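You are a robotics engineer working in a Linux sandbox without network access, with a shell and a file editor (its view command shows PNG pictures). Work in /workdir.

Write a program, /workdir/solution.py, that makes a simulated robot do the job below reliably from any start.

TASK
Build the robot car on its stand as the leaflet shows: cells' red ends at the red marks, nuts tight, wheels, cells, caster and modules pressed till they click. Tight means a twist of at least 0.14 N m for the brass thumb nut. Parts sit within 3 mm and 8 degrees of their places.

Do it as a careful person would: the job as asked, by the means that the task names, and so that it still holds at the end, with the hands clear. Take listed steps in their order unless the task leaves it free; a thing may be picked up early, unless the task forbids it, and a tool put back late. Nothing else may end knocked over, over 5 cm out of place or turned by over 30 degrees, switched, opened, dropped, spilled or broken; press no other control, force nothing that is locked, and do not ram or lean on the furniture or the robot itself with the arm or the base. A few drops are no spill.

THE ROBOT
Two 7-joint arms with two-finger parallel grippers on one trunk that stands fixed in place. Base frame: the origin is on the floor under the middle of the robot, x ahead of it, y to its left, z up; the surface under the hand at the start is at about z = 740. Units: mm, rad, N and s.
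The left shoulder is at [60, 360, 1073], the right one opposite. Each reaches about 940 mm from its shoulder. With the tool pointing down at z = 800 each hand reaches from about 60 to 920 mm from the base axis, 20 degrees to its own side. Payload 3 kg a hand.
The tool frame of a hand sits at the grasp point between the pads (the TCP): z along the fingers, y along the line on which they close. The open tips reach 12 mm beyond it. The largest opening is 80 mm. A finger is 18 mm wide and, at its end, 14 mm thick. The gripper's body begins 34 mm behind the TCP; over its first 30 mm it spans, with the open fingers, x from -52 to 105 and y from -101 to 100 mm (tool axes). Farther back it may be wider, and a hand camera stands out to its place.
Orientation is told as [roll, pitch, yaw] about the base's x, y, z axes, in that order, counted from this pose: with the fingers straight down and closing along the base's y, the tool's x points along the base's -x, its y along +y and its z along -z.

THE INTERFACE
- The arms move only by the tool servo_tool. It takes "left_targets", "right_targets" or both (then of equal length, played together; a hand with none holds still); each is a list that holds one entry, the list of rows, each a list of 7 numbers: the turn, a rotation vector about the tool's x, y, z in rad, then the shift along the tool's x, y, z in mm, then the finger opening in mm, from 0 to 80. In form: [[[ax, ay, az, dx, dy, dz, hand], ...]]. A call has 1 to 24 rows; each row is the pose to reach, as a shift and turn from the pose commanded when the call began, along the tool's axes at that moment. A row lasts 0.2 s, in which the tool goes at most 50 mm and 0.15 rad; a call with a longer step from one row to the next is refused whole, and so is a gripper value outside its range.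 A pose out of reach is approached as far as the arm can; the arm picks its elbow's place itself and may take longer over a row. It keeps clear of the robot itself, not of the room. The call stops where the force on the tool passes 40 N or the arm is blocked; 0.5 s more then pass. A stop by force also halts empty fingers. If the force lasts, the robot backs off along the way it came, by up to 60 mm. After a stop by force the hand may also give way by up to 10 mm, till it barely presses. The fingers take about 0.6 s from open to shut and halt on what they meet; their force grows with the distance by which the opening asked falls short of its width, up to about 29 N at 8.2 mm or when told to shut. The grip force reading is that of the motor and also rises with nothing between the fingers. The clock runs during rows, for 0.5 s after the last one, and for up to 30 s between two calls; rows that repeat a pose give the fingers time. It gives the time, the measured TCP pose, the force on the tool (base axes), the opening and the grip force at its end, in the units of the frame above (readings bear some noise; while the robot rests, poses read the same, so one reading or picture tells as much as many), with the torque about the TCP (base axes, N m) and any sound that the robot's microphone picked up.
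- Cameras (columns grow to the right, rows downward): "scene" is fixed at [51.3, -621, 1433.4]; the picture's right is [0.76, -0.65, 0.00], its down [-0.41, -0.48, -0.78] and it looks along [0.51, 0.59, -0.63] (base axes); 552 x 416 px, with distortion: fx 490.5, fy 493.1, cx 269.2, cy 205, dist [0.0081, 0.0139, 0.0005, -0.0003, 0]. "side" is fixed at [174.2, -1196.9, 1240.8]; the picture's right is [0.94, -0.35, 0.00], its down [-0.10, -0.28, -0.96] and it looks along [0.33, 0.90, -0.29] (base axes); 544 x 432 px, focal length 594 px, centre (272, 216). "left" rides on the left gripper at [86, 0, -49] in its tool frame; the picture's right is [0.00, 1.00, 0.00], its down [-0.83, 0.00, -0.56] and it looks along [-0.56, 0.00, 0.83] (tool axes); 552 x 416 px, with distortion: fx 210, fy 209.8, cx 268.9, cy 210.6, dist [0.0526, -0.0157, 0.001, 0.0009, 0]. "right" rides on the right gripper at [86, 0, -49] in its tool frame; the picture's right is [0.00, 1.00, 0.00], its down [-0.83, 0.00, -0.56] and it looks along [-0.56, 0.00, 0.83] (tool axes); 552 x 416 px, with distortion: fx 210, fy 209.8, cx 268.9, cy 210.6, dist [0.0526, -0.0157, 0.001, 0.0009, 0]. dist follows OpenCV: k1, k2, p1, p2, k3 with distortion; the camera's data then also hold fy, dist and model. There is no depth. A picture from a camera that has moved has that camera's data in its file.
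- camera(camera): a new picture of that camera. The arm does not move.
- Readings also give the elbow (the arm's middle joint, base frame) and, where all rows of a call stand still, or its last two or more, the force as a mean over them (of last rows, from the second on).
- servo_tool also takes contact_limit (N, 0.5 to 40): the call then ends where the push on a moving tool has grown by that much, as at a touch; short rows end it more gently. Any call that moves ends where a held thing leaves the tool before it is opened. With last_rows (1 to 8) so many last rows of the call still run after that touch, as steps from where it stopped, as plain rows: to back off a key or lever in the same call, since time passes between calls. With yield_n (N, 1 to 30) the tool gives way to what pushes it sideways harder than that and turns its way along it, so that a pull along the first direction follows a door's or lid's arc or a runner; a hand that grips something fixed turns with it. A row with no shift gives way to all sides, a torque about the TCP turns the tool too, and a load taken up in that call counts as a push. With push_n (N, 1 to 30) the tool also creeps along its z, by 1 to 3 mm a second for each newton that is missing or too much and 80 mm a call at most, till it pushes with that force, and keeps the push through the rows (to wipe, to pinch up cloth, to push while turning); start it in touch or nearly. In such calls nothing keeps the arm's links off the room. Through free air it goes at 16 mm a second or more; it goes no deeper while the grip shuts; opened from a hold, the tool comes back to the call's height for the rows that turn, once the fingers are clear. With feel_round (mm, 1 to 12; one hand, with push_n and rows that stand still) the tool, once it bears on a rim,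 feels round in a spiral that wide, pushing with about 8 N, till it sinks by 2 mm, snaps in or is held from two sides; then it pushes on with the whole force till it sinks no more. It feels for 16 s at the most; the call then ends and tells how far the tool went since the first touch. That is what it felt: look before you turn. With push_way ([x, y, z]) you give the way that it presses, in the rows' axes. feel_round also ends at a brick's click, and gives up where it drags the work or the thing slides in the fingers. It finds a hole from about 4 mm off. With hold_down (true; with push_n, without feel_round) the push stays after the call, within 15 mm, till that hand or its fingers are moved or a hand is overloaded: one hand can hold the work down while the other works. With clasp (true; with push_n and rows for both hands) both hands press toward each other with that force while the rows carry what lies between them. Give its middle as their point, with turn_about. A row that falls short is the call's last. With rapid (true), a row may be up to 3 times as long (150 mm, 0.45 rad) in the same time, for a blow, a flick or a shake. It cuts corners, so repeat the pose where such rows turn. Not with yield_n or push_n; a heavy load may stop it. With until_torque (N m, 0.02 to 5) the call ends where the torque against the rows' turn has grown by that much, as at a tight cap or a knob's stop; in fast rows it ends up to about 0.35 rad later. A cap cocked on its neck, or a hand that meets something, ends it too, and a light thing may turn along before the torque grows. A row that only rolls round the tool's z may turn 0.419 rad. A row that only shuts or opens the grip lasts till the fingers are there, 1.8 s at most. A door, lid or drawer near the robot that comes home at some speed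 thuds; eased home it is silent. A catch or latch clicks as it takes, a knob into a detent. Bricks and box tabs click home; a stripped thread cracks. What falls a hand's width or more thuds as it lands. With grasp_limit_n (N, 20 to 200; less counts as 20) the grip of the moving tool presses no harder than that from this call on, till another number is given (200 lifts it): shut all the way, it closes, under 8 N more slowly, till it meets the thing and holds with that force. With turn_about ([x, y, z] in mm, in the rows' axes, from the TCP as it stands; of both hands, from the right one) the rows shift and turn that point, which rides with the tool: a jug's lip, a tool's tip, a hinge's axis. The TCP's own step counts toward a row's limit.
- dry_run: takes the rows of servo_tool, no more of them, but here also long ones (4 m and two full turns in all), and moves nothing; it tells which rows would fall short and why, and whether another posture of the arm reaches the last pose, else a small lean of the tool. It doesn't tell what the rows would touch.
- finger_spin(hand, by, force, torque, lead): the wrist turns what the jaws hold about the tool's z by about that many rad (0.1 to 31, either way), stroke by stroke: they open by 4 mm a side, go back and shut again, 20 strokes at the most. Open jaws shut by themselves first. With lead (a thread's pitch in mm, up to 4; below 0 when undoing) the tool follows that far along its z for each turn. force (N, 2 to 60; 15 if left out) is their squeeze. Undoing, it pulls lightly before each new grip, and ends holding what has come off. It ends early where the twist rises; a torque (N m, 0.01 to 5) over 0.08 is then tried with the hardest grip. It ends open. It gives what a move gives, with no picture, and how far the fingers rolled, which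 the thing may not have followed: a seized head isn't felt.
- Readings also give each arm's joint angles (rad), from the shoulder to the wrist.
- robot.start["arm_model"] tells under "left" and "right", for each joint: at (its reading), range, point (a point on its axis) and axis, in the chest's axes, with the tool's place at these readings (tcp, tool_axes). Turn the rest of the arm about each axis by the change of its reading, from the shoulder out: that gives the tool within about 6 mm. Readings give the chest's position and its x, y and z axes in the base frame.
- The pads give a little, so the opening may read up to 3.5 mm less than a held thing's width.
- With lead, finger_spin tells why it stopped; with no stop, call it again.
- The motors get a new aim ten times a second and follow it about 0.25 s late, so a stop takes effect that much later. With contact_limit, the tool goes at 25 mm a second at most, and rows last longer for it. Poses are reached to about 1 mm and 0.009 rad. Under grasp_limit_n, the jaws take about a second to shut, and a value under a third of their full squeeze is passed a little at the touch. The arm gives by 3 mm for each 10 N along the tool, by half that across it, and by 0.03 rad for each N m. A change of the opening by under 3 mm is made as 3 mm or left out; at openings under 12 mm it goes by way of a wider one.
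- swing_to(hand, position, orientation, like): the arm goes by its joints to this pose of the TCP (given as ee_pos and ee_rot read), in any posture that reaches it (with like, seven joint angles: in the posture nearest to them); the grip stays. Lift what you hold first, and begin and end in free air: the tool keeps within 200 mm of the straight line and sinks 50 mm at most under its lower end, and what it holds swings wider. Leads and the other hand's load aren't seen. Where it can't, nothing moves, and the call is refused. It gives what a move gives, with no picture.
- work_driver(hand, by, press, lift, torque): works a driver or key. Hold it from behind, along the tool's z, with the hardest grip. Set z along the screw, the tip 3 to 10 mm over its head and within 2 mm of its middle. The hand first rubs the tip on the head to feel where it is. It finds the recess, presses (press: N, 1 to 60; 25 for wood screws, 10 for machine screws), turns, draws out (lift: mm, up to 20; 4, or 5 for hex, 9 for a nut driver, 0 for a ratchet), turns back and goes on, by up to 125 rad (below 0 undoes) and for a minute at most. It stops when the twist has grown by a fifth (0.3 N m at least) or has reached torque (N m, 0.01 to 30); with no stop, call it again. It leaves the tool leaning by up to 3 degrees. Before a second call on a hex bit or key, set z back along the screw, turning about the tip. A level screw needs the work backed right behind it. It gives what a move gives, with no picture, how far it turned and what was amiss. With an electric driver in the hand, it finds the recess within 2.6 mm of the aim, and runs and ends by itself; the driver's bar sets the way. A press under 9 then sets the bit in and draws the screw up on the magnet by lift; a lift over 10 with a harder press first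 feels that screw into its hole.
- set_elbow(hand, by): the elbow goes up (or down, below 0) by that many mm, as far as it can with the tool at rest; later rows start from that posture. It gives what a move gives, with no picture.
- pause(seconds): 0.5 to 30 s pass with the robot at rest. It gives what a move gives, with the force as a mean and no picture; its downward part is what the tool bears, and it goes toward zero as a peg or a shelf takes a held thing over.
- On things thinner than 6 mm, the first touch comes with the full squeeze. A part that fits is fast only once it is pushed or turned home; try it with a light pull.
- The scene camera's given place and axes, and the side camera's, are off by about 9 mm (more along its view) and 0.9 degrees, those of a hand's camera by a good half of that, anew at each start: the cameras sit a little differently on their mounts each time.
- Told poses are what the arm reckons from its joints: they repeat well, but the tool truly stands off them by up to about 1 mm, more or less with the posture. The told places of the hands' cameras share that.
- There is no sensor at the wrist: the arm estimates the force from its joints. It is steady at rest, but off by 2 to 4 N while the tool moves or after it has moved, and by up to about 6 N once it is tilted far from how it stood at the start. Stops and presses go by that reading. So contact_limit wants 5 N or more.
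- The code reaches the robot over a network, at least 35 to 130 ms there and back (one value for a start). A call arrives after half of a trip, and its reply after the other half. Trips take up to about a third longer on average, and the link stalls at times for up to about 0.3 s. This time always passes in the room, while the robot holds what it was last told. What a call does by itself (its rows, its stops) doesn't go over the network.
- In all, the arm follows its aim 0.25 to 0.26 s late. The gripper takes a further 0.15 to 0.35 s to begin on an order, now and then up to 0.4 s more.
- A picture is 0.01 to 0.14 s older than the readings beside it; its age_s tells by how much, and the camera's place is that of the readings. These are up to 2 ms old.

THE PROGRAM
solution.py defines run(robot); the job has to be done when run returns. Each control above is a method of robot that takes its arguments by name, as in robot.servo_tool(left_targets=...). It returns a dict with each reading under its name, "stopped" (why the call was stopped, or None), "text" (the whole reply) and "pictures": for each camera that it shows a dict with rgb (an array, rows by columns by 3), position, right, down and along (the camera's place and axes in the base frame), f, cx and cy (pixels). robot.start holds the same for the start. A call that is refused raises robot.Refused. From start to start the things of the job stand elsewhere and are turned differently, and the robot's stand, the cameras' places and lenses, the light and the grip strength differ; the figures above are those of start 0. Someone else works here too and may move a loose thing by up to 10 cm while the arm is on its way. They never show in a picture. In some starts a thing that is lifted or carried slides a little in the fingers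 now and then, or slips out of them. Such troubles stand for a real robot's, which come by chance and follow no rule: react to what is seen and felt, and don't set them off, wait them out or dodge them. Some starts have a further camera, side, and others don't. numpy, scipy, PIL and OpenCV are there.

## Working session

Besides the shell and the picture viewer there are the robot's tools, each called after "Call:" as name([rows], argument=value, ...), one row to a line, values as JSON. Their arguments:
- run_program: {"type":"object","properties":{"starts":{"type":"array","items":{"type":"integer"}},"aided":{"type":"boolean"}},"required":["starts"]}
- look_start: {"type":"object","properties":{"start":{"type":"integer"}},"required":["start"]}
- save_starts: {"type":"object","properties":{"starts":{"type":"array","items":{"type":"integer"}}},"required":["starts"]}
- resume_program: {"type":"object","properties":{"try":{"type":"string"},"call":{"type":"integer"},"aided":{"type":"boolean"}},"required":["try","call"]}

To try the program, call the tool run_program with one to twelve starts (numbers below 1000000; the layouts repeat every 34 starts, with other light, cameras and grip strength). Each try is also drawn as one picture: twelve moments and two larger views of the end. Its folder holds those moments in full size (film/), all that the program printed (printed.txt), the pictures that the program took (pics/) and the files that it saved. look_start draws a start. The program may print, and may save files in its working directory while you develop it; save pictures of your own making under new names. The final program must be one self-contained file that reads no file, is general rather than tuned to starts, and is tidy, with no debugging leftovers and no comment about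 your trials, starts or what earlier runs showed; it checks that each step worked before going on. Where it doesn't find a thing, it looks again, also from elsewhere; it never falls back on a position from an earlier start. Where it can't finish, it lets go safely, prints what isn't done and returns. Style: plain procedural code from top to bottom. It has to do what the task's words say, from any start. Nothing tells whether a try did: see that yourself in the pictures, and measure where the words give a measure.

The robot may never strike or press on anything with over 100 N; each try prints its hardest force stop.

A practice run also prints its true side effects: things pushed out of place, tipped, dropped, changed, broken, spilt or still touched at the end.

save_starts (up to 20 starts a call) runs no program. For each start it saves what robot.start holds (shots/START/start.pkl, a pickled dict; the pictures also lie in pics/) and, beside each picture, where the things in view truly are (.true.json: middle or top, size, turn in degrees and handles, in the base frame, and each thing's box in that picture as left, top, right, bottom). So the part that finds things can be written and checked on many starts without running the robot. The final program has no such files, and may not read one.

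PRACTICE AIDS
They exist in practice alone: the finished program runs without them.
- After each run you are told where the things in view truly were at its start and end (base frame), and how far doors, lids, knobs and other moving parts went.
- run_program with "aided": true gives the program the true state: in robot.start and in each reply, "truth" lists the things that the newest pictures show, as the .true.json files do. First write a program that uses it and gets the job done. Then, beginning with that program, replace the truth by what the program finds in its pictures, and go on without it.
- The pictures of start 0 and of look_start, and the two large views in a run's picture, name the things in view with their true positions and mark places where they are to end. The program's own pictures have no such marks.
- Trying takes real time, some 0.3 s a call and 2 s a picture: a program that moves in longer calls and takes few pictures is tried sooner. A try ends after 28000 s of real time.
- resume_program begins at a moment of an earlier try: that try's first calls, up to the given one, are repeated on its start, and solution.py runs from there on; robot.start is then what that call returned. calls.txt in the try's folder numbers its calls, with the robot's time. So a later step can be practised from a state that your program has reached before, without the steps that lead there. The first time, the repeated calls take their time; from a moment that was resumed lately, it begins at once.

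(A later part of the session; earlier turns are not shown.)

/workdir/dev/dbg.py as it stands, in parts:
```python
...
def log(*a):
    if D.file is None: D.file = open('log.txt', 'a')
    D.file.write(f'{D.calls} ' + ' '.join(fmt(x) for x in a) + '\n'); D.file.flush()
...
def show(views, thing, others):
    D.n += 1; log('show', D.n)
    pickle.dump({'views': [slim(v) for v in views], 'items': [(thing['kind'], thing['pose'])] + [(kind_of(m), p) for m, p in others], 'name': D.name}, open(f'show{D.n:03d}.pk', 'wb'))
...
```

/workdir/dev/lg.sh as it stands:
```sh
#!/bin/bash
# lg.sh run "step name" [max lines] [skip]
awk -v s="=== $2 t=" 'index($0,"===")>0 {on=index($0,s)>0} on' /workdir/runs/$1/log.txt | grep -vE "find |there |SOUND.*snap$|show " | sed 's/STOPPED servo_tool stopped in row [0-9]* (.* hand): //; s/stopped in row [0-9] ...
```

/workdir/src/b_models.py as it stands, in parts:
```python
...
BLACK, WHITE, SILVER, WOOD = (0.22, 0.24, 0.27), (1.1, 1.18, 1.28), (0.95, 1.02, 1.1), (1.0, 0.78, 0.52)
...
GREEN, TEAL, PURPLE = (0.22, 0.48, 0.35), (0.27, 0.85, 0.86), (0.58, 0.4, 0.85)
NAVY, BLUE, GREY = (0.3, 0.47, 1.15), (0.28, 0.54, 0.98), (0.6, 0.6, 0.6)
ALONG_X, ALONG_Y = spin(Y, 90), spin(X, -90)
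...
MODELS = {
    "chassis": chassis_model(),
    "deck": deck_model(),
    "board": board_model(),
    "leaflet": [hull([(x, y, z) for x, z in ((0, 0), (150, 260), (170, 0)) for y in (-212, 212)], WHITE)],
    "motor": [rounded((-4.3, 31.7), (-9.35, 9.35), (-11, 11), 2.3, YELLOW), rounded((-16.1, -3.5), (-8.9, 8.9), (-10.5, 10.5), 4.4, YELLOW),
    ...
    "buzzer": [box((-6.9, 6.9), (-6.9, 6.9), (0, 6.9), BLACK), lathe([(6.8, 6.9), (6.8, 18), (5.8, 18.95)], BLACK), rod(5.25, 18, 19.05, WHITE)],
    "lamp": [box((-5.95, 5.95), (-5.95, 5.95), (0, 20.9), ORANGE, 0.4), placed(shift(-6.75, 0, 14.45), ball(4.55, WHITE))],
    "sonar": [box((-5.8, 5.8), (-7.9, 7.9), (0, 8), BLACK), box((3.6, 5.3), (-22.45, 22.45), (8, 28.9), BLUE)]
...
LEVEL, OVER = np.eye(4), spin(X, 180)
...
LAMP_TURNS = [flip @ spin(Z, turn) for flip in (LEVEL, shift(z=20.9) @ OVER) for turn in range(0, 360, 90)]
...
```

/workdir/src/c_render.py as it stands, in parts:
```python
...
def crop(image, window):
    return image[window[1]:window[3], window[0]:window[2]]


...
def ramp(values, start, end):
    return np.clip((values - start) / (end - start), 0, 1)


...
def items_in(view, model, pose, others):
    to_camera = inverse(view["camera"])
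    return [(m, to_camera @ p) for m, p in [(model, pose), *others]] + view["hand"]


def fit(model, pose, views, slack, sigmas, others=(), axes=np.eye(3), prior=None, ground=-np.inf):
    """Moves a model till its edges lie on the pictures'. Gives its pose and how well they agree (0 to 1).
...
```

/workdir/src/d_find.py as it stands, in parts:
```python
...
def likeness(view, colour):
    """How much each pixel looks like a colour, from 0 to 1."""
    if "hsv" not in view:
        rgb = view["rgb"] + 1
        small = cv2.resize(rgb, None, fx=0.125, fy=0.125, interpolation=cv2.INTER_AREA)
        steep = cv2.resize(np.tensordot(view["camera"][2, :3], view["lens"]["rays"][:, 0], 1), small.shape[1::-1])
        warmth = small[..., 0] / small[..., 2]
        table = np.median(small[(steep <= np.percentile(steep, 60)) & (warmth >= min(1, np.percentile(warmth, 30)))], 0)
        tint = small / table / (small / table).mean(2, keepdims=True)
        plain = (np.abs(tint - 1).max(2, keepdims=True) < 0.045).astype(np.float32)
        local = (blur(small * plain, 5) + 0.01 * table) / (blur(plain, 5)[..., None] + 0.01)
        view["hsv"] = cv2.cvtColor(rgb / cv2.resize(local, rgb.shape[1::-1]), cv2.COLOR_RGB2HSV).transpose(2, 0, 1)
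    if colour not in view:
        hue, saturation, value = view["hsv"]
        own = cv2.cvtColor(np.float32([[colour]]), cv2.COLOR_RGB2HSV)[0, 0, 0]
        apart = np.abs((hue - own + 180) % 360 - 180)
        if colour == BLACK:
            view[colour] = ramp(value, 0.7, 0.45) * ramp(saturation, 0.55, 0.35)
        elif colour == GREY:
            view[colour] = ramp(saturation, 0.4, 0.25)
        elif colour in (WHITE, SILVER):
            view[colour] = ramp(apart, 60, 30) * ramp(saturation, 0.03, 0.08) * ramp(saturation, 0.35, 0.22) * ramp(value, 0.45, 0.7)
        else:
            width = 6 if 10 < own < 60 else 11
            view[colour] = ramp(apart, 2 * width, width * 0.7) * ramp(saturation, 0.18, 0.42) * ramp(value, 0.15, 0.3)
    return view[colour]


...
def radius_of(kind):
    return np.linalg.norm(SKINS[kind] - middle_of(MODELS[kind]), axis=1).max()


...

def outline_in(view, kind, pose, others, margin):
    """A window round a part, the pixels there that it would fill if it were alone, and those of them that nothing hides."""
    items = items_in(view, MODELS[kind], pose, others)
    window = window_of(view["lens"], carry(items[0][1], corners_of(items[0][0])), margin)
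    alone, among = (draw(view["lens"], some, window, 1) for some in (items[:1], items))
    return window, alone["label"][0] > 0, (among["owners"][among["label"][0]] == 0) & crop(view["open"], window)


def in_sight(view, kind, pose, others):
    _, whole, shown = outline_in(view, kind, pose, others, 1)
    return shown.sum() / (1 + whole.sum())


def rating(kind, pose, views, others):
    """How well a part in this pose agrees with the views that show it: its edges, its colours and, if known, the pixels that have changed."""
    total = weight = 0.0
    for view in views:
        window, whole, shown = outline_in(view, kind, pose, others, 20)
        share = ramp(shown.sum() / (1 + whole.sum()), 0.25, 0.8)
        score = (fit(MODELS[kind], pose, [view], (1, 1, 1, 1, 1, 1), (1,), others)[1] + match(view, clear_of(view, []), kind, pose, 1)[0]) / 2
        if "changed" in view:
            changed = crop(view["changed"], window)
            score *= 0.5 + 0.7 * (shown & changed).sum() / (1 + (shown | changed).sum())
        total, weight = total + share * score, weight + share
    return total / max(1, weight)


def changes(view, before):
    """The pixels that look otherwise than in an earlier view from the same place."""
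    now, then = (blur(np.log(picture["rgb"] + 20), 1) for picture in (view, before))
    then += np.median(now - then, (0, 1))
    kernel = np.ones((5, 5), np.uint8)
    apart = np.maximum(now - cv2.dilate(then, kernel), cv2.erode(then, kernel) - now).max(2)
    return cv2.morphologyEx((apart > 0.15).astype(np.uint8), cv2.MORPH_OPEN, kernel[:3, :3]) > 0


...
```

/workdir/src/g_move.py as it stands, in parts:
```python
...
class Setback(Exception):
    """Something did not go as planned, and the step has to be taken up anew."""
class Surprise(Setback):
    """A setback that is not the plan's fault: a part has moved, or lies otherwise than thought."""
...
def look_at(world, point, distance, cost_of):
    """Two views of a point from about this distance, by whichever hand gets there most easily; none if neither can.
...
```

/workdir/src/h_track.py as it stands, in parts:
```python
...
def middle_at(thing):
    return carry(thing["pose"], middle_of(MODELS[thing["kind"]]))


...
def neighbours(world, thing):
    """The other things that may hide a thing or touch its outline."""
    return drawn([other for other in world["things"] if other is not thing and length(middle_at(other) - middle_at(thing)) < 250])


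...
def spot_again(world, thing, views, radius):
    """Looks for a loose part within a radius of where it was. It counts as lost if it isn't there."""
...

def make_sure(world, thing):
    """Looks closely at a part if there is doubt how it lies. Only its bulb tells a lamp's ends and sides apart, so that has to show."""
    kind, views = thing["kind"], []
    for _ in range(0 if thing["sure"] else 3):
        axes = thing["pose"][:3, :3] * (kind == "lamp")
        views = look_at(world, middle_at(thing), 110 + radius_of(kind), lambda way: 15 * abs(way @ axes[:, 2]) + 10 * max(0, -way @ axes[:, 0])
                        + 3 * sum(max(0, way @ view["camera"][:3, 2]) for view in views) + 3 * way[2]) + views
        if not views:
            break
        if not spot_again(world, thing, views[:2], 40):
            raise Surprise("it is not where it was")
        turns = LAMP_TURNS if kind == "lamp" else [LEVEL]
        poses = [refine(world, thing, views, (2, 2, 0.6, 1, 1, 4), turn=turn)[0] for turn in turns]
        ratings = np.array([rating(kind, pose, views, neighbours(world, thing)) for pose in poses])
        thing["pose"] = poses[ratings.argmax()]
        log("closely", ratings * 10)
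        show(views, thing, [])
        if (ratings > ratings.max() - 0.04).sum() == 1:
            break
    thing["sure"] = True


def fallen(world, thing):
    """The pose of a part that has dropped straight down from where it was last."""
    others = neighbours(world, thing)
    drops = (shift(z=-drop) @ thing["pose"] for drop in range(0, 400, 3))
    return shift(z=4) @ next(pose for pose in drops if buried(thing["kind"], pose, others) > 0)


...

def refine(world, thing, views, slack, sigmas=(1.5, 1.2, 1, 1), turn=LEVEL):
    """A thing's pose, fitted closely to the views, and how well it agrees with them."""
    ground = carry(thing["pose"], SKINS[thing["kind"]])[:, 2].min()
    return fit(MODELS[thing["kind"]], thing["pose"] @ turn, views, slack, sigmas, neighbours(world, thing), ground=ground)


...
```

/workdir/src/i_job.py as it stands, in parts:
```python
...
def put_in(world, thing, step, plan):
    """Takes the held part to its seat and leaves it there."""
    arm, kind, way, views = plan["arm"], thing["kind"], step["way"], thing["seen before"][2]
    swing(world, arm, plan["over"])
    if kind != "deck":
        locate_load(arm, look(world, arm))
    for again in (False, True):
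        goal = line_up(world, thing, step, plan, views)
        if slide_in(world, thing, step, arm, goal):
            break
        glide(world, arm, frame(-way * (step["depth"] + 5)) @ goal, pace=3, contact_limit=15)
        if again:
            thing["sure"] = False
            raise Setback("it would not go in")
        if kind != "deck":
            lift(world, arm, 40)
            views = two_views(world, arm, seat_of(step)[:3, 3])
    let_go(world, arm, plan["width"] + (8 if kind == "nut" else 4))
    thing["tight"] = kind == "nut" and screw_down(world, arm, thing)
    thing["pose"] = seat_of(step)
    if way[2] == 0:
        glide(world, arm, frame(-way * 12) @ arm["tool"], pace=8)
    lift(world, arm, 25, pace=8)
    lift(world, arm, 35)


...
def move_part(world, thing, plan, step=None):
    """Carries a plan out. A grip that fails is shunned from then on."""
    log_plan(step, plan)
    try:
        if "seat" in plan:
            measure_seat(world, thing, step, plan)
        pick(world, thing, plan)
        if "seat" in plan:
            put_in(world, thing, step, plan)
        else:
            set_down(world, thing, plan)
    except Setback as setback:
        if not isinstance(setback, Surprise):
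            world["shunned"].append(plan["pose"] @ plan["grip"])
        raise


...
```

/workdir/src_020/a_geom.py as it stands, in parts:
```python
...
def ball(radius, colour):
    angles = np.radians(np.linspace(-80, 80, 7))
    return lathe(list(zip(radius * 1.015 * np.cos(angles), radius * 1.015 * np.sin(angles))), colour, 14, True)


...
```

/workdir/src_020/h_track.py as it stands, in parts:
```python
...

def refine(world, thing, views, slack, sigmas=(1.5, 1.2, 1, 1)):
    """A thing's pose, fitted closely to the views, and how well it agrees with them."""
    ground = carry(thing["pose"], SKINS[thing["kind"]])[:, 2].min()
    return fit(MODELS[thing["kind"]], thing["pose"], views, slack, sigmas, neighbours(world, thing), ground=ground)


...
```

```bash
cd /workdir; sed -i 's/for k in ((1,7) if .*/for k in ((0,2,4,6) if carry(base@LAMP_TURNS[0],(-10,0,14.45))[2]>TABLE else (1,3,5,7)):/' dev/t43.py; cd dev; export OMP_NUM_THREADS=1 OPENBLAS_NUM_THREADS=1; python t43.py
```

```text
start34 86 0 [ 0.72 -0.01  0.09  0.12] [ 0.91 -0.04  0.07  0.18]
start34 86 2 [ 0.58  0.02  0.01 -0.48] [ 0.36  0.02 -0.   -0.04]
start34 86 4 [ 0.71  0.01  0.01 -0.22] [ 0.86  0.04  0.05 -0.47]
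start34 86 6 [ 0.58  0.02 -0.01 -0.68] [ 0.32  0.01  0.   -0.09]
start34 97 0 [ 0.59 -0.03  0.06  0.33] [ 0.9  -0.03  0.05  0.3 ]
start34 97 2 [ 0.63  0.01 -0.01 -0.11] [ 0.27  0.03  0.01 -0.06]
start34 97 4 [ 0.58  0.01 -0.01 -0.23] [ 0.93  0.16  0.06 -0.43]
start34 97 6 [ 0.58  0.01 -0.01 -0.08] [ 0.27  0.03  0.   -0.07]
start36 85 0 [ 0.81 -0.03  0.07  0.46] [ 1.05 -0.02  0.08  0.22]
start36 85 2 [ 0.27  0.16  0.08 -0.53] [ 0.99  0.02  0.   -0.21]
start36 85 4 [ 0.82  0.04  0.   -0.21] [ 1.01  0.01  0.   -0.35]
start36 85 6 [ 0.24  0.09  0.06 -0.34] [ 0.91  0.02  0.01 -0.3 ]
start36 95 0 [ 0.65 -0.02  0.07  0.26] [ 0.65 -0.02  0.08  0.19]
start36 95 2 [ 0.48  0.02 -0.01 -0.17] [ 0.59  0.02  0.01 -0.2 ]
start36 95 4 [ 0.62  0.   -0.01 -0.37] [ 0.63  0.03  0.02 -0.57]
start36 95 6 [ 0.49  0.02 -0.   -0.18] [ 0.55  0.03  0.01 -0.21]
start39 91 1 [ 0.6  -0.01  0.08  0.19] [ 0.74 -0.01  0.08  0.16]
start39 91 3 [ 0.5   0.02 -0.   -0.12] [ 0.4   0.    0.   -0.06]
start39 91 5 [ 0.49  0.01 -0.   -0.13] [ 0.37  0.01  0.   -0.11]
start39 91 7 [ 0.58  0.01 -0.01 -0.25] [ 0.69  0.03  0.   -0.55]
start43 97 1 [ 0.53 -0.01  0.06  0.3 ] [ 0.67 -0.03  0.05  0.23]
start43 97 3 [ 0.46  0.01  0.01 -0.15] [ 0.4   0.01  0.02 -0.08]
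start43 97 5 [ 0.49  0.01 -0.   -0.29] [ 0.38  0.02  0.01 -0.14]
start43 97 7 [ 0.51  0.01  0.01 -0.18] [ 0.63  0.01 -0.   -0.46]
start46 102 0 [ 0.7  -0.09  0.06  0.26] [ 0.99 -0.07  0.04  0.16]
start46 102 2 [ 0.78  0.   -0.01 -0.26] [ 0.56  0.01 -0.   -0.09]
start46 102 4 [ 0.72  0.04  0.05 -0.34] [ 1.    0.04  0.04 -0.26]
start46 102 6 [ 0.77 -0.   -0.01 -0.28] [ 0.54  0.01 -0.   -0.07]
start46 112 0 [ 0.64 -0.04  0.06  0.27] [ 1.11 -0.04  0.06  0.16]
start46 112 2 [ 0.57  0.01  0.01 -0.08] [ 0.32  0.03  0.01 -0.06]
start46 112 4 [ 0.65  0.01  0.02 -0.35] [ 1.08  0.17  0.09 -0.95]
start46 112 6 [ 0.56  0.01  0.01 -0.07] [ 0.31  0.04  0.01 -0.1 ]
start47 93 0 [ 0.63 -0.01  0.08  0.28] [ 0.29 -0.01  0.07  0.27]
start47 93 2 [ 0.58  0.   -0.01 -0.28] [ 0.86  0.03  0.01 -0.41]
start47 93 4 [ 0.58  0.03  0.01 -0.25] [ 0.29  0.03  0.04 -0.21]
start47 93 6 [ 0.51 -0.   -0.   -0.27] [ 0.79  0.04  0.02 -0.66]
start47 106 1 [ 0.6  -0.04  0.05  0.26] [ 0.66 -0.01  0.07  0.48]
start47 106 3 [ 0.59  0.04  0.03 -0.28] [ 0.34  0.09  0.02 -0.48]
start47 106 5 [ 0.59  0.05  0.03 -0.25] [ 0.33  0.16  0.07 -0.68]
start47 106 7 [ 0.59 -0.   -0.01 -0.24] [ 0.65  0.03  0.   -0.49]
```

```bash
cd /workdir; python - <<'E'
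def sub(f,a,b,n=1):
    s=open(f).read();assert s.count(a)>=1,(f,a);open(f,'w').write(s.replace(a,b))
sub('src/b_models.py','NAVY, BLUE, GREY = (0.3, 0.47, 1.15), (0.28, 0.54, 0.98), (0.6, 0.6, 0.6)','NAVY, BLUE, GREY, CREAM = (0.3, 0.47, 1.15), (0.28, 0.54, 0.98), (0.6, 0.6, 0.6), (1.25, 1.28, 1.19)')
sub('src/b_models.py','ball(4.55, WHITE)','ball(4.55, CREAM)')
sub('src/d_find.py','colour in (WHITE, SILVER)','colour in (WHITE, SILVER, CREAM)')
sub('src/d_find.py','''def changes(view, before):''','''def bulb_shown(view, pose, others):
    """How much of a lamp's bulb the view shows where it would be in this pose, from 0 to 1."""
    body, bulb = MODELS["lamp"][:1], MODELS["lamp"][1:]
    window, whole, shown = outline_in(view, bulb, pose, [(body, pose), *others], 1)
    return (crop(likeness(view, CREAM), window) * shown).sum() / (1 + whole.sum())


def changes(view, before):''')
sub('src/d_find.py','''def outline_in(view, kind, pose, others, margin):
    """A window round a part, the pixels there that it would fill if it were alone, and those of them that nothing hides."""
    items = items_in(view, MODELS[kind], pose, others)''','''def outline_in(view, model, pose, others, margin):
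    """A window round a model, the pixels there that it would fill if it were alone, and those of them that nothing hides."""
    items = items_in(view, model, pose, others)''')
sub('src/d_find.py','outline_in(view, kind, pose, others, 1)','outline_in(view, MODELS[kind], pose, others, 1)')
sub('src/d_find.py','outline_in(view, kind, pose, others, 20)','outline_in(view, MODELS[kind], pose, others, 20)')
E
cat > dev/t43.py <<'E'
from sv import *
for f in sorted(glob.glob('/workdir/runs/02[01]_start*/log.txt')):
    L=open(f).read().split('\n');folder=f.split('/')[3];cnt={}
    for i,l in enumerate(L):
        if (' closely ' in l or ' hover ' in l or ' rests ' in l) and ' show ' in L[i+1]:
            n=int(L[i+1].split()[-1]);vs,items,name=shown(folder,n);pose=items[0][1]
            if items[0][0]!='lamp': continue
            key=(name,l.split()[1]);cnt[key]=cnt.get(key,0)+1
            if cnt[key]>(1 if key[1]=='closely' else 2) or (folder[:3]=='020' and cnt[key]>1): continue
            base=fit(MODELS['lamp'][:1],pose,vs,(2,2,2,2,2,4),(1.5,1.2,1,1))[0]
            ev=np.array([[bulb_shown(v,base@t,[]) for t in LAMP_TURNS] for v in vs])
            m=ev.mean(0);o=np.argsort(-m)
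            print(folder[:3]+folder[9:],n,key[1][:2],'up' if abs(base[2,2])>.9 else 'ly',o[0],m[o[:2]].round(2),end=' | ')
    print()
E
cd dev; export OMP_NUM_THREADS=1 OPENBLAS_NUM_THREADS=1; python t43.py
```

```text
02035 112 ho ly 4 [0.16 0.03] | 02035 115 re up 4 [0.4  0.36] | 02035 217 ho up 1 [0.16 0.12] | 02035 225 re up 1 [0.21 0.19] | 
02038 100 ho ly 0 [0.42 0.2 ] | 02038 103 re up 4 [0.33 0.33] | 02038 109 ho ly 4 [0.24 0.02] | 02038 112 re up 4 [0.4  0.39] | 
02040 348 ho ly 0 [0.49 0.2 ] | 02040 351 re up 0 [0.28 0.28] | 02040 357 ho ly 0 [0.37 0.14] | 02040 359 re ly 0 [0.31 0.13] | 
02042 105 ho ly 0 [0.44 0.04] | 02042 108 re up 0 [0.4  0.04] | 02042 114 ho ly 0 [0.46 0.18] | 02042 117 re up 0 [0.37 0.35] | 
02048 130 ho ly 0 [0.27 0.26] | 02048 133 re up 4 [0.28 0.26] | 02048 139 ho ly 0 [0.31 0.28] | 02048 142 re up 0 [0.18 0.17] | 
02050 119 ho ly 0 [0.28 0.23] | 02050 122 re up 4 [0.23 0.22] | 02050 128 ho ly 0 [0.19 0.15] | 02050 131 re up 0 [0.25 0.24] | 
02134 84 cl ly 0 [0.41 0.07] | 02134 87 ho ly 0 [0.42 0.05] | 02134 89 re ly 0 [0.26 0.02] | 02134 90 ho ly 0 [0.32 0.04] | 02134 92 re up 0 [0.19 0.08] | 02134 97 cl ly 0 [0.35 0.02] | 02134 98 ho ly 0 [0.68 0.04] | 02134 100 re ly 0 [0.66 0.05] | 02134 101 ho ly 0 [0.42 0.22] | 02134 103 re up 0 [0.36 0.35] | 
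02136 83 cl ly 0 [0.44 0.02] | 02136 86 ho ly 0 [0.24 0.13] | 02136 88 re up 0 [0.36 0.36] | 02136 89 ho up 0 [0.01 0.01] | 02136 93 cl ly 1 [0.39 0.02] | 02136 96 ho ly 0 [0.24 0.15] | 02136 98 re up 0 [0.34 0.32] | 02136 99 ho up 0 [0.11 0.09] | 

02139 89 cl ly 1 [0.41 0.03] | 02139 92 ho ly 1 [0.23 0.13] | 02139 93 ho ly 1 [0.38 0.02] | 

02143 95 cl ly 5 [0.26 0.02] | 02143 98 ho ly 1 [0.11 0.06] | 02143 99 ho ly 1 [0.35 0.03] | 


02146 100 cl ly 0 [0.28 0.13] | 02146 103 ho ly 0 [0.47 0.23] | 02146 105 re up 4 [0.26 0.25] | 02146 106 ho up 0 [0.08 0.08] | 02146 112 cl ly 0 [0.38 0.03] | 02146 113 ho ly 0 [0.16 0.11] | 02146 115 re up 4 [0.2  0.19] | 02146 116 ho up 4 [0.08 0.07] | 
02147 91 cl ly 1 [0.32 0.05] | 02147 94 ho ly 0 [0.42 0.06] | 02147 96 re ly 0 [0.12 0.04] | 02147 97 ho ly 0 [0.29 0.13] | 02147 99 re up 0 [0.4 0.4] | 02147 104 cl ly 5 [0.29 0.03] | 02147 107 ho ly 1 [0.33 0.18] | 02147 108 ho ly 1 [0.34 0.03] | 02147 112 re ly 1 [0.71 0.03] | 
```

```bash
cd /workdir; python - <<'E'
s=open('src/h_track.py').read()
a=s.index('def make_sure');b=s.index('def fallen')
s=s[:a]+'''def make_sure(world, thing):
    """Looks closely at a part if there is doubt how it lies. Only its bulb tells a lamp's ends and sides apart, so that has to show."""
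    kind, views = thing["kind"], []
    for _ in range(0 if thing["sure"] else 3):
        axes = thing["pose"][:3, :3] * (kind == "lamp")
        views = look_at(world, middle_at(thing), 110 + radius_of(kind), lambda way: 15 * abs(way @ axes[:, 2]) + 4 * max(0, -way @ axes[:, 0])
                        + 5 * sum(ramp(way @ view["camera"][:3, 2], 0.8, 1) for view in views) + 5 * way[2]) + views
        if not views:
            break
        if not spot_again(world, thing, views[:2], 40):
            raise Surprise("it is not where it was")
        if kind != "lamp":
            break
        pose = refine(world, thing, views, (2, 2, 0.6, 1, 1, 4))[0]
        bulbs = np.array([np.mean([bulb_shown(view, pose @ turn, neighbours(world, thing)) for view in views]) for turn in LAMP_TURNS])
        thing["pose"] = pose @ LAMP_TURNS[bulbs.argmax()]
        log("closely", bulbs * 10)
        show(views, thing, [])
        if bulbs.max() > 0.08 + 1.5 * np.sort(bulbs)[-2]:
            break
    thing["sure"] = True


'''+s[b:]
s=s.replace('sigmas=(1.5, 1.2, 1, 1), turn=LEVEL):','sigmas=(1.5, 1.2, 1, 1)):').replace('thing["pose"] @ turn, views, slack','thing["pose"], views, slack')
open('src/h_track.py','w').write(s)
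s=open('src/i_job.py').read()
s=s.replace('''            thing["sure"] = False
            raise Setback("it would''','''            raise Setback("it would''').replace('''            world["shunned"].append(plan["pose"] @ plan["grip"])
''','''            world["shunned"].append(plan["pose"] @ plan["grip"])
            thing["sure"] = False
''')
open('src/i_job.py','w').write(s)
E
dev/lg.sh 021_start37 "left motor" 40 | grep -E "PLAN|aim|in |check|base|DONE"; dev/lg.sh 021_start37 "left wheel" 75
```

```text
172 PLAN fit left  lean -0>-0 w 19 cost 7 (534.5 460.9 751.0) (687.2 70.7 777.8)
179 base 0.75 [0.7 -0.5 -0.8 | 0.1 -0.1 0.2] (676.2 30.8 765.8)
199 base 0.73 [0.2 0 0.1 | 0 0 0.0] (676.4 30.8 766.0)
202 aim [0.2 -0.6 -0.7 | -0.1 0 0.3] (-1.9 -0.1 -0.8)
203 in (-0.5 0.1 8.6) (-3.2 -0.3 0.4)
213 base 0.74 [0.4 -0.1 0.1 | -0.1 0.1 -1.1] (676.8 30.7 766.1)
213 check 0.52 [0 0.2 2.5 | -2.4 0 0.6] 2.97
213 DONE left motor
256 === left wheel t=384 cpu=61 real=578
256 PLAN set right  lean 32>-58 w 57.7 cost 4 (681.3 -54.5 740.0) (406.5 94.9 769.0)
262 found [0.6 -0.6 0.4 | 0 -0.2 0]
264 hover [0.5 -0.5 0.4 | 0.5 -0.2 0]
266 down [-0.4 -0.1 0.1 | 0.1 0.1 -0.2] (1.0 0.7 4.3)
267 shut 56.80 57.70 [-0.3 0.1 -0.2 | -0.1 -0.1 0] (1.9 -0.3 2.6)
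269 first 0.39 [0.4 -0.1 -0.1 | 0.3 0.4 -0.2]
275 load 0.83 px 1.47 [0 0.1 -0.7 | -0.2 -1.1 0.1] tight 0.75 [0 0 -0.3 | 0 -0.4 0]
277 set (0 -0.1 -0.1) (1.5 -1.6 0.7)
281 laid [406.5 94.8 769.0 | 80.9 46.8 46.7]
281 rests [405.7 93.7 769.0 | 80.7 47.0 46.4] loose True
281 PLAN fit left  lean -0>0 w 57.7 cost 2 (405.7 93.7 769.0) (709.6 85.8 778.3)
289 base 0.64 [-0.6 -1.4 -1.8 | 0.1 0.2 -0.2] (675.9 30 765.5)
289 host 0.37 [-0.1 0 1.1 | 0.2 0 1.4]
295 found [0 -0.3 0.1 | 0.4 -0.2 0.0]
297 hover [0.2 -0.4 0.2 | 0.6 -0.1 0.0]
299 down [-0.6 0.6 -0.1 | 0.2 -0.1 0.1] (-0.9 -0.7 0.2)
300 shut 56.80 57.70 [-0.6 0.6 0 | 0.1 -0.1 0.1] (-1.0 -0.8 0.2)
302 first 0.73 [-1.1 -0.1 0.5 | 0 0.2 0.2]
307 load 0.73 px 0.16 [-0.2 0 0.1 | 0 -0.1 0.2] tight 0.64 [-0.1 -0.1 -0.2 | 0 -0.5 0.2]
310 load 0.71 px 0.20 [0 0 0 | 0 -0.3 0.1] tight 0.66 [-0.1 -0.2 -0.2 | 0 -0.9 0.3]
310 base 0.63 [0 0 0.1 | 0 0 0] (675.9 30 765.6)
310 host 0.39 [0 -0.1 1.4 | 0.3 0.8 1.0]
313 aim [-0.2 -0.6 0.1 | 0.1 -0.4 -0.3] (-2.0 -0.6 -0.9)
314 in (0.3 6.4 -0.5) (-2.9 0.6 0.2)
315   press 5 (0.1 -0.2 0.2) (-2.5 5.7 0.3) 56.80
316   press 9 (0.4 -0.4 -0.1) (-5.4 9.9 1.4) 56.80
317   press 13 (0.6 -0.6 0.5) (-5.0 13.2 0.3) 56.80
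318   press 17 (0.4 -0.7 0.0) (-3.2 15.9 1.1) 56.80
319   press 21 (0.4 -0.7 -0.4) (-2.8 21.1 1.6) 56.80
320   press 25 (0.6 -0.9 -0.2) (-4.4 25.0 1.4) 56.80
321   press 30 (0.8 -1.7 -0.9) (-3.8 31.2 1.1) 56.80
322   eased (-2.5 -1.0 0.1) (-0.5 0.6 -1.1)
323 feel (-1.1 3.5 -1.6) (-5.2 6.7 -0.5)
324   press 5 (0.6 -0.2 0.7) (-4.3 5.1 -0.7) 56.80
325   press 9 (-0.1 -0.6 -0.3) (-4.0 9.6 0.0) 56.80
326   press 13 (-0.2 -1.9 0.1) (-6.7 11.4 2.4) 56.80
327   press 17 (-0.4 -5.2 -0.2) (-6.6 14.5 2.6) 56.80
328   press 21 (0.6 -6.0 -1.0) (-6.4 19.7 2.9) 56.80
329   press 25 (1.3 -8.6 0.0) (-3.9 23.0 2.8) 57.00
330   press 30 (1.8 -10.9 0.6) (-3.5 28.9 4.0) 57.20
331   eased (-0.1 -10.7 1.8) (0.4 0.9 -0.5)
340 load 0.67 px 4.24 [2.4 -0.1 0.2 | 0.3 -0.7 3.1] tight 0.66 [2.3 -0.3 -0.1 | 0.3 -1.3 3.6]
340 base 0.62 [0 -1.8 0.4 | 0 0 -1.0] (675.8 28.2 766.0)
340 host 0.23 [-0.1 -0.3 0.1 | 0.1 -0.1 -0.2]
342 aim [0.1 0.1 0 | -0.1 -0.2 0.0] (-3.1 -1.0 -1.9)
343 in (-0.4 0.2 0) (-1.2 -0.8 -0.6)
344   press 5 (0.9 -1.8 -0.2) (-1.7 5.1 2.2) 57.20
345   press 9 (0.6 -2.0 -0.5) (1.1 9.1 1.2) 57.20
346   press 13 (0.5 -2.3 -0.2) (2.0 11.7 1.6) 57.20
347   press 17 (0.6 -2.5 -0.3) (-0.4 17.0 2.8) 57.20
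348   press 21 (0.5 -2.6 -0.2) (-0.6 20.7 3.3) 57.20
349   press 25 (0.5 -2.7 -0.1) (0.1 25.1 2.4) 57.20
350   press 30 (0.5 -2.8 0.1) (0.1 28.9 2.3) 57.20
351   eased (-2.9 -2.6 1.2) (-1.6 1.6 -1.5)
352 feel (-1.6 -3.1 5.8) (-3.1 4.9 2.8)
353   press 5 (-0.7 -0.1 -0.2) (-3.3 4.6 0.4) 57.20
354   press 9 (-0.4 -0.4 -0.3) (-4.2 8.5 0.5) 57.20
355   press 13 (0.4 -0.3 -0.6) (-6.5 12.7 1.7) 57.20
356   press 17 (0.6 -0.4 -0.3) (-3.8 14.5 0.3) 57.20
357   press 21 (0.5 -0.7 0.1) (-6.0 21.8 1.7) 57.20
358   press 25 (0.5 -1.3 0.6) (-4.2 25.0 3.4) 57.00
359   press 30 (0.7 -2.4 0.8) (-6.8 29.8 5.6) 56.80
360   eased (-1.2 -1.6 0.8) (-1.9 0.8 0.1)
361 SETBACK it would not go in
367 set (0.3 -0.3 0.5) (-3.0 -0.6 0.0)
371 laid [408.3 92.4 769.0 | -49.7 93.3 -93.2]
371 rests [413.3 88.8 769.0 | -52.3 91.6 -92.5] loose False
378 closely (10.8)
378 PLAN fit left  lean -0>0 w 57.7 cost 3 (413.8 89.1 769.0) (709.4 82.2 779.5)
387 base 0.64 [-0.1 0.9 0.7 | 0 -0.1 0.1] (675.8 29.1 766.7)
387 host 0.29 [-0.3 -0.1 -0.2 | 0 0.1 0.1]
396 found [-0.2 -0.9 0.2 | -0.1 0.1 0.0]
398 hover [-0.2 -0.3 0.2 | -0.1 0.2 0]
400 down [-0.4 -0.8 -0.2 | 0.1 0 0.0] (-2.4 -0.7 -0.2)
```

```bash
cd /workdir; dev/lg.sh 021_start41 "right motor" 60 | grep -E "PLAN|aim|in |check|base|DONE|SETB|load"; dev/lg.sh 021_start41 "right wheel" 40| grep -vE "found|hover|down|shut|first"; grep -h -E " check | pressed " runs/021_start*/log.txt | awk '{print $2,$3,$4,$5,$6,$8,$9,$10,$11}' | paste - - ; grep -A1 " check " runs/021_start37/log.txt runs/021_start41/log.txt | grep show
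```

```text
206 PLAN set left  lean -10>-10 w 63.8 cost 3 (604.5 -59.7 751.0) (408.9 168.5 751.0)
212 SETBACK it lies otherwise than thought
213 PLAN set left  lean -10>-15 w 63.8 cost 6 (603.8 -58.8 749.7) (408.9 168.5 751.0)
231 load 0.60 px 5.10 [-0.8 0.2 -1.6 | -0.8 2.9 0.1] tight 0.28 [-0.8 -0.2 0 | -0.4 6.3 -0.7]
237 PLAN fit left  lean -0>0 w 19 cost 9 (409.0 169.2 751.0) (688.0 -7.9 777.0)
244 base 0.75 [-0.4 0 0.2 | -0.1 -0.1 -0.1] (675.0 31.2 766.1)
263 load 0.74 px 0.69 [-0.4 0 0.7 | -0.2 -1.1 -0.1] tight 0.74 [0 -0.2 -0.1 | 0.1 -1.0 -0.1]
265 load 0.68 px 0.48 [-0.2 0 0.4 | 0 -0.6 -0.3] tight 0.69 [0 -0.2 -0.2 | 0.3 -0.7 -0.2]
265 base 0.73 [0 0 0.1 | 0 -0.1 0] (675.1 31.2 766.2)
268 aim [0.8 0.3 -0.1 | 0 -0.5 0] (1.4 -2.1 0.9)
269 in (-0.5 -0.2 4.3) (1.9 -3.2 2.0)
279 base 0.73 [0.4 0.1 0.3 | -0.1 0 0.1] (675.4 31.3 766.5)
279 check 0.70 [-0.1 0.2 -0.2 | 0.3 2.0 -0.1] 1.43
279 DONE right motor
347 === right wheel t=543 cpu=73 real=754
347 PLAN set left  lean 27>-63 w 57.7 cost 3 (537.8 523.2 740.0) (405.2 165.0 769.0)
369 load 0.82 px 0.86 [-0.3 0.1 0.4 | 0 0.9 0] tight 0.87 [0 -0.1 -0.4 | 0.3 -0.1 -0.1]
371 set (0.1 0 0.5) (1.1 -3.6 0.4)
375 laid [405.3 165.1 769.0 | 69.3 69.2 69.1]
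375 rests [404.6 164.1 769.0 | 69.1 69.3 68.8] loose True
375 PLAN fit left  lean 0>0 w 57.7 cost 3 (404.6 164.1 769.0) (708.8 -23.1 777.1)
385 base 0.27 [-0.3 0.6 0.8 | 0 0 0.8] (674.8 31.6 766.7)
385 host 0.37 [-0.3 -0.4 -1.3 | -0.3 -0.1 -0.7]
403 load 0.69 px 0.88 [-0.8 -0.1 0.1 | 0 -0.3 0.1] tight 0.55 [-0.1 -0.1 -0.1 | 0 -0.7 0]
406 load 0.52 px 1.47 [-1.1 0 0 | 0 0.2 0.5] tight 0.43 [0 -0.2 0.1 | 0 -1.3 0.6]
406 base 0.38 [-1.3 0.3 -1.1 | 0 0.1 0.5] (673.5 31.9 765.6)
406 host 0.31 [0 0.3 0.1 | 0.2 0 -0.3]
409 aim [-0.1 -0.9 -0.4 | 0 0.1 0.2] (2.4 -2.7 -0.5)
410 in (0.4 -6.6 0.5) (0.8 -3.8 0.9)
411   press 5 (-0.5 0.9 0.2) (1.3 -6.0 0.5) 56.90
412   press 9 (-0.4 1.9 0.1) (2.9 -8.6 0.7) 56.90
413   press 13 (-0.4 2.5 0.7) (3.0 -13.6 0.4) 56.90
414   press 17 (-0.6 2.9 0.4) (1.5 -16.1 1.1) 56.90
415   press 21 (-0.4 3.7 1.3) (1.5 -20.6 1.8) 56.90
416   press 25 (-0.5 4.2 0.9) (2.0 -23.7 3.2) 56.90
417   press 30 (-0.8 5.8 1.0) (3.9 -29.0 2.7) 56.90
418   eased (2.6 3.4 -4.3) (1.3 -2.5 1.0)
419 feel (2.4 6.8 -4.6) (0 -5.3 2.0)
420   press 5 (-0.1 -0.1 0.0) (-0.4 -5.4 2.0) 56.90
421   press 9 (-0.1 -0.1 0.2) (0.4 -9.1 2.2) 56.90
422   press 13 (-0.2 0.4 1.3) (1.7 -13.3 2.7) 56.90
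423   press 17 (-0.1 0.6 1.5) (2.9 -16.3 3.5) 56.90
424   press 21 (-0.1 0.7 1.0) (2.9 -20 4.7) 56.90
425   press 25 (0.1 0.9 1.0) (5.2 -25.4 4.7) 56.90
pressed -0.22       	pressed 2.68       
check 0.63 [0.7 -0.0 -0.6 -0.1 -3.1 0.1] 2.55	check 0.74 [0.6 0.2 -0.3 0.5 1.9 -0.2] 1.64
check 0.78 [1.7 -0.1 0.9 -0.7 0.1 -0.2] 2.17	pressed -0.01       
pressed 0.78       	check 0.70 [0.2 -0.3 0.0 -1.4 -3.3 0.0] 2.19
check 0.74 [0.8 0.6 0.3 0.3 1.8 0.3] 1.72	check 0.80 [0.5 0.4 0.4 0.1 0.1 0.3] 0.95
pressed 0.99       	pressed -0.09       
check 0.52 [-0.0 0.2 2.5 -2.4 -0.0 0.6] 2.97	check 0.73 [0.5 0.0 0.5 0.3 1.3 0.2] 1.40
pressed 1.20       	pressed 1.04       
check 0.75 [0.6 0.6 -0.1 -0.6 -2.3 0.0] 1.76	check 0.76 [0.4 0.3 0.2 0.8 1.7 0.6] 1.33
check 0.80 [-0.5 -0.3 0.1 -0.3 0.4 -0.0] 1.25	pressed 1.31       
pressed 1.97       	check 0.69 [-0.5 0.4 -0.5 0.6 -3.2 0.3] 2.51
check 0.70 [-0.1 0.2 -0.2 0.3 2.0 -0.1] 1.43	pressed 0.33       
pressed -0.29       	check 0.72 [0.3 0.2 -1.3 0.8 -1.0 0.1] 2.05
check 0.73 [0.3 0.2 0.6 -0.6 1.8 0.5] 1.79	check 0.86 [0.2 -0.4 1.0 0.2 -0.2 -0.5] 1.67
pressed 0.89       	pressed 1.36       
check 0.71 [0.3 0.2 -0.7 0.1 -2.1 -0.0] 1.98	check 0.59 [0.7 0.9 1.9 -0.1 4.5 -0.4] 4.78
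pressed 3.14       	check 0.56 [0.4 0.5 2.2 0.7 4.6 -0.2] 4.93
pressed 3.71       	check 0.75 [0.4 0.7 0.6 0.3 2.0 -0.0] 1.98
pressed 0.50       	pressed 0.37       
check 0.77 [0.4 0.0 -0.8 -0.1 -2.2 -0.0] 2.08	check 0.76 [0.6 0.3 -0.0 -0.3 0.9 0.3] 1.04
pressed 0.30       	pressed 1.03       
check 0.79 [0.0 0.1 -1.0 -0.9 -2.5 0.2] 2.53	check 0.74 [0.5 0.2 0.2 0.7 1.4 0.7] 1.24
check 0.80 [0.0 0.1 0.3 -0.5 0.2 -0.1] 0.99	pressed 1.76       
pressed 0.25       	check 0.71 [0.1 0.0 -0.3 0.7 -0.6 0.2] 0.79
check 0.73 [0.4 -0.2 0.2 0.3 2.1 0.1] 1.59	check 0.84 [0.2 -0.2 0.2 -0.4 0.5 0.1] 1.46
runs/021_start37/log.txt-213 show 18
runs/021_start37/log.txt-256 show 23
runs/021_start41/log.txt-206 show 18
runs/021_start41/log.txt-279 show 27
```

```bash
cd /workdir; dev/lg.sh 021_start41 "left wheel" 50| grep -vE "found|hover|down|shut|first"; awk '$1>=385 && $1<=410 && /show/' runs/021_start41/log.txt;awk '$1>=289 && $1<=313 && /show/' runs/021_start37/log.txt
```

```text
279 === left wheel t=441 cpu=59 real=630
279 PLAN set left  lean 27>-63 w 57.7 cost 3 (689.3 -130.5 740.0) (391.5 -139.9 769.0)
299 load 0.81 px 1.29 [0.3 -0.1 0.3 | -0.1 1.6 0.1] tight 0.82 [0 -0.2 -0.4 | 0.2 0 -0.1]
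301 set (-0.3 0 0.2) (1.7 -6.0 0.1)
305 laid [391.2 -139.9 769.0 | 52.3 90.7 90.7]
305 rests [391.9 -141.7 769.0 | 52.4 90.4 90.1] loose True
305 PLAN fit left  lean -0>0 w 57.7 cost 2 (391.9 -141.7 769.0) (708.1 85.9 777.7)
313 base 0.69 [-0.4 -0.4 -0.7 | 0 0.1 -0.1] (675.0 30.9 765.8)
313 host 0.72 [-0.2 0.3 0.5 | 0 -0.2 0.2]
331 load 0.70 px 1.90 [-0.1 0 0.5 | 0 -3.0 0.0] tight 0.53 [0 -0.1 0 | 0 0.2 0.5]
334 load 0.75 px 2.17 [-0.3 0 0.8 | 0 -2.7 -0.1] tight 0.73 [-0.4 -0.1 0.4 | 0 -3.2 0]
334 base 0.70 [0.1 0 0.1 | 0 0 0.0] (675.1 30.9 765.9)
334 host 0.69 [0 0.1 0.2 | 0.1 -0.1 0.1]
337 aim [0 0.1 0.1 | -0.2 -0.1 0.1] (0.4 -3.2 -0.5)
338 in (-0.3 0.3 0) (-0.1 -0.6 -0.9)
339   press 5 (1.6 -2.9 0.1) (1.6 5.1 -0.8) 56.90
340   press 9 (1.2 -3.0 0.3) (5.2 8.9 0.9) 56.90
341   press 13 (1.9 -3.9 0.5) (6.3 13.2 1.6) 56.90
342   press 17 (1.8 -4.6 0.2) (9.1 17.3 2.3) 56.90
343   eased (0 -2.4 0.0) (10.1 1.9 -1.2)
347 DONE left wheel
393 show 38
398 show 39
406 show 40
406 show 41
297 show 27
302 show 28
310 show 29
310 show 30
```

```bash
cd /workdir/dev; export OMP_NUM_THREADS=1 OPENBLAS_NUM_THREADS=1; python sv.py 021_start41 40 021_start37/18 021_start37/29 -z 3 -m 30
```

```text
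(no output)
```

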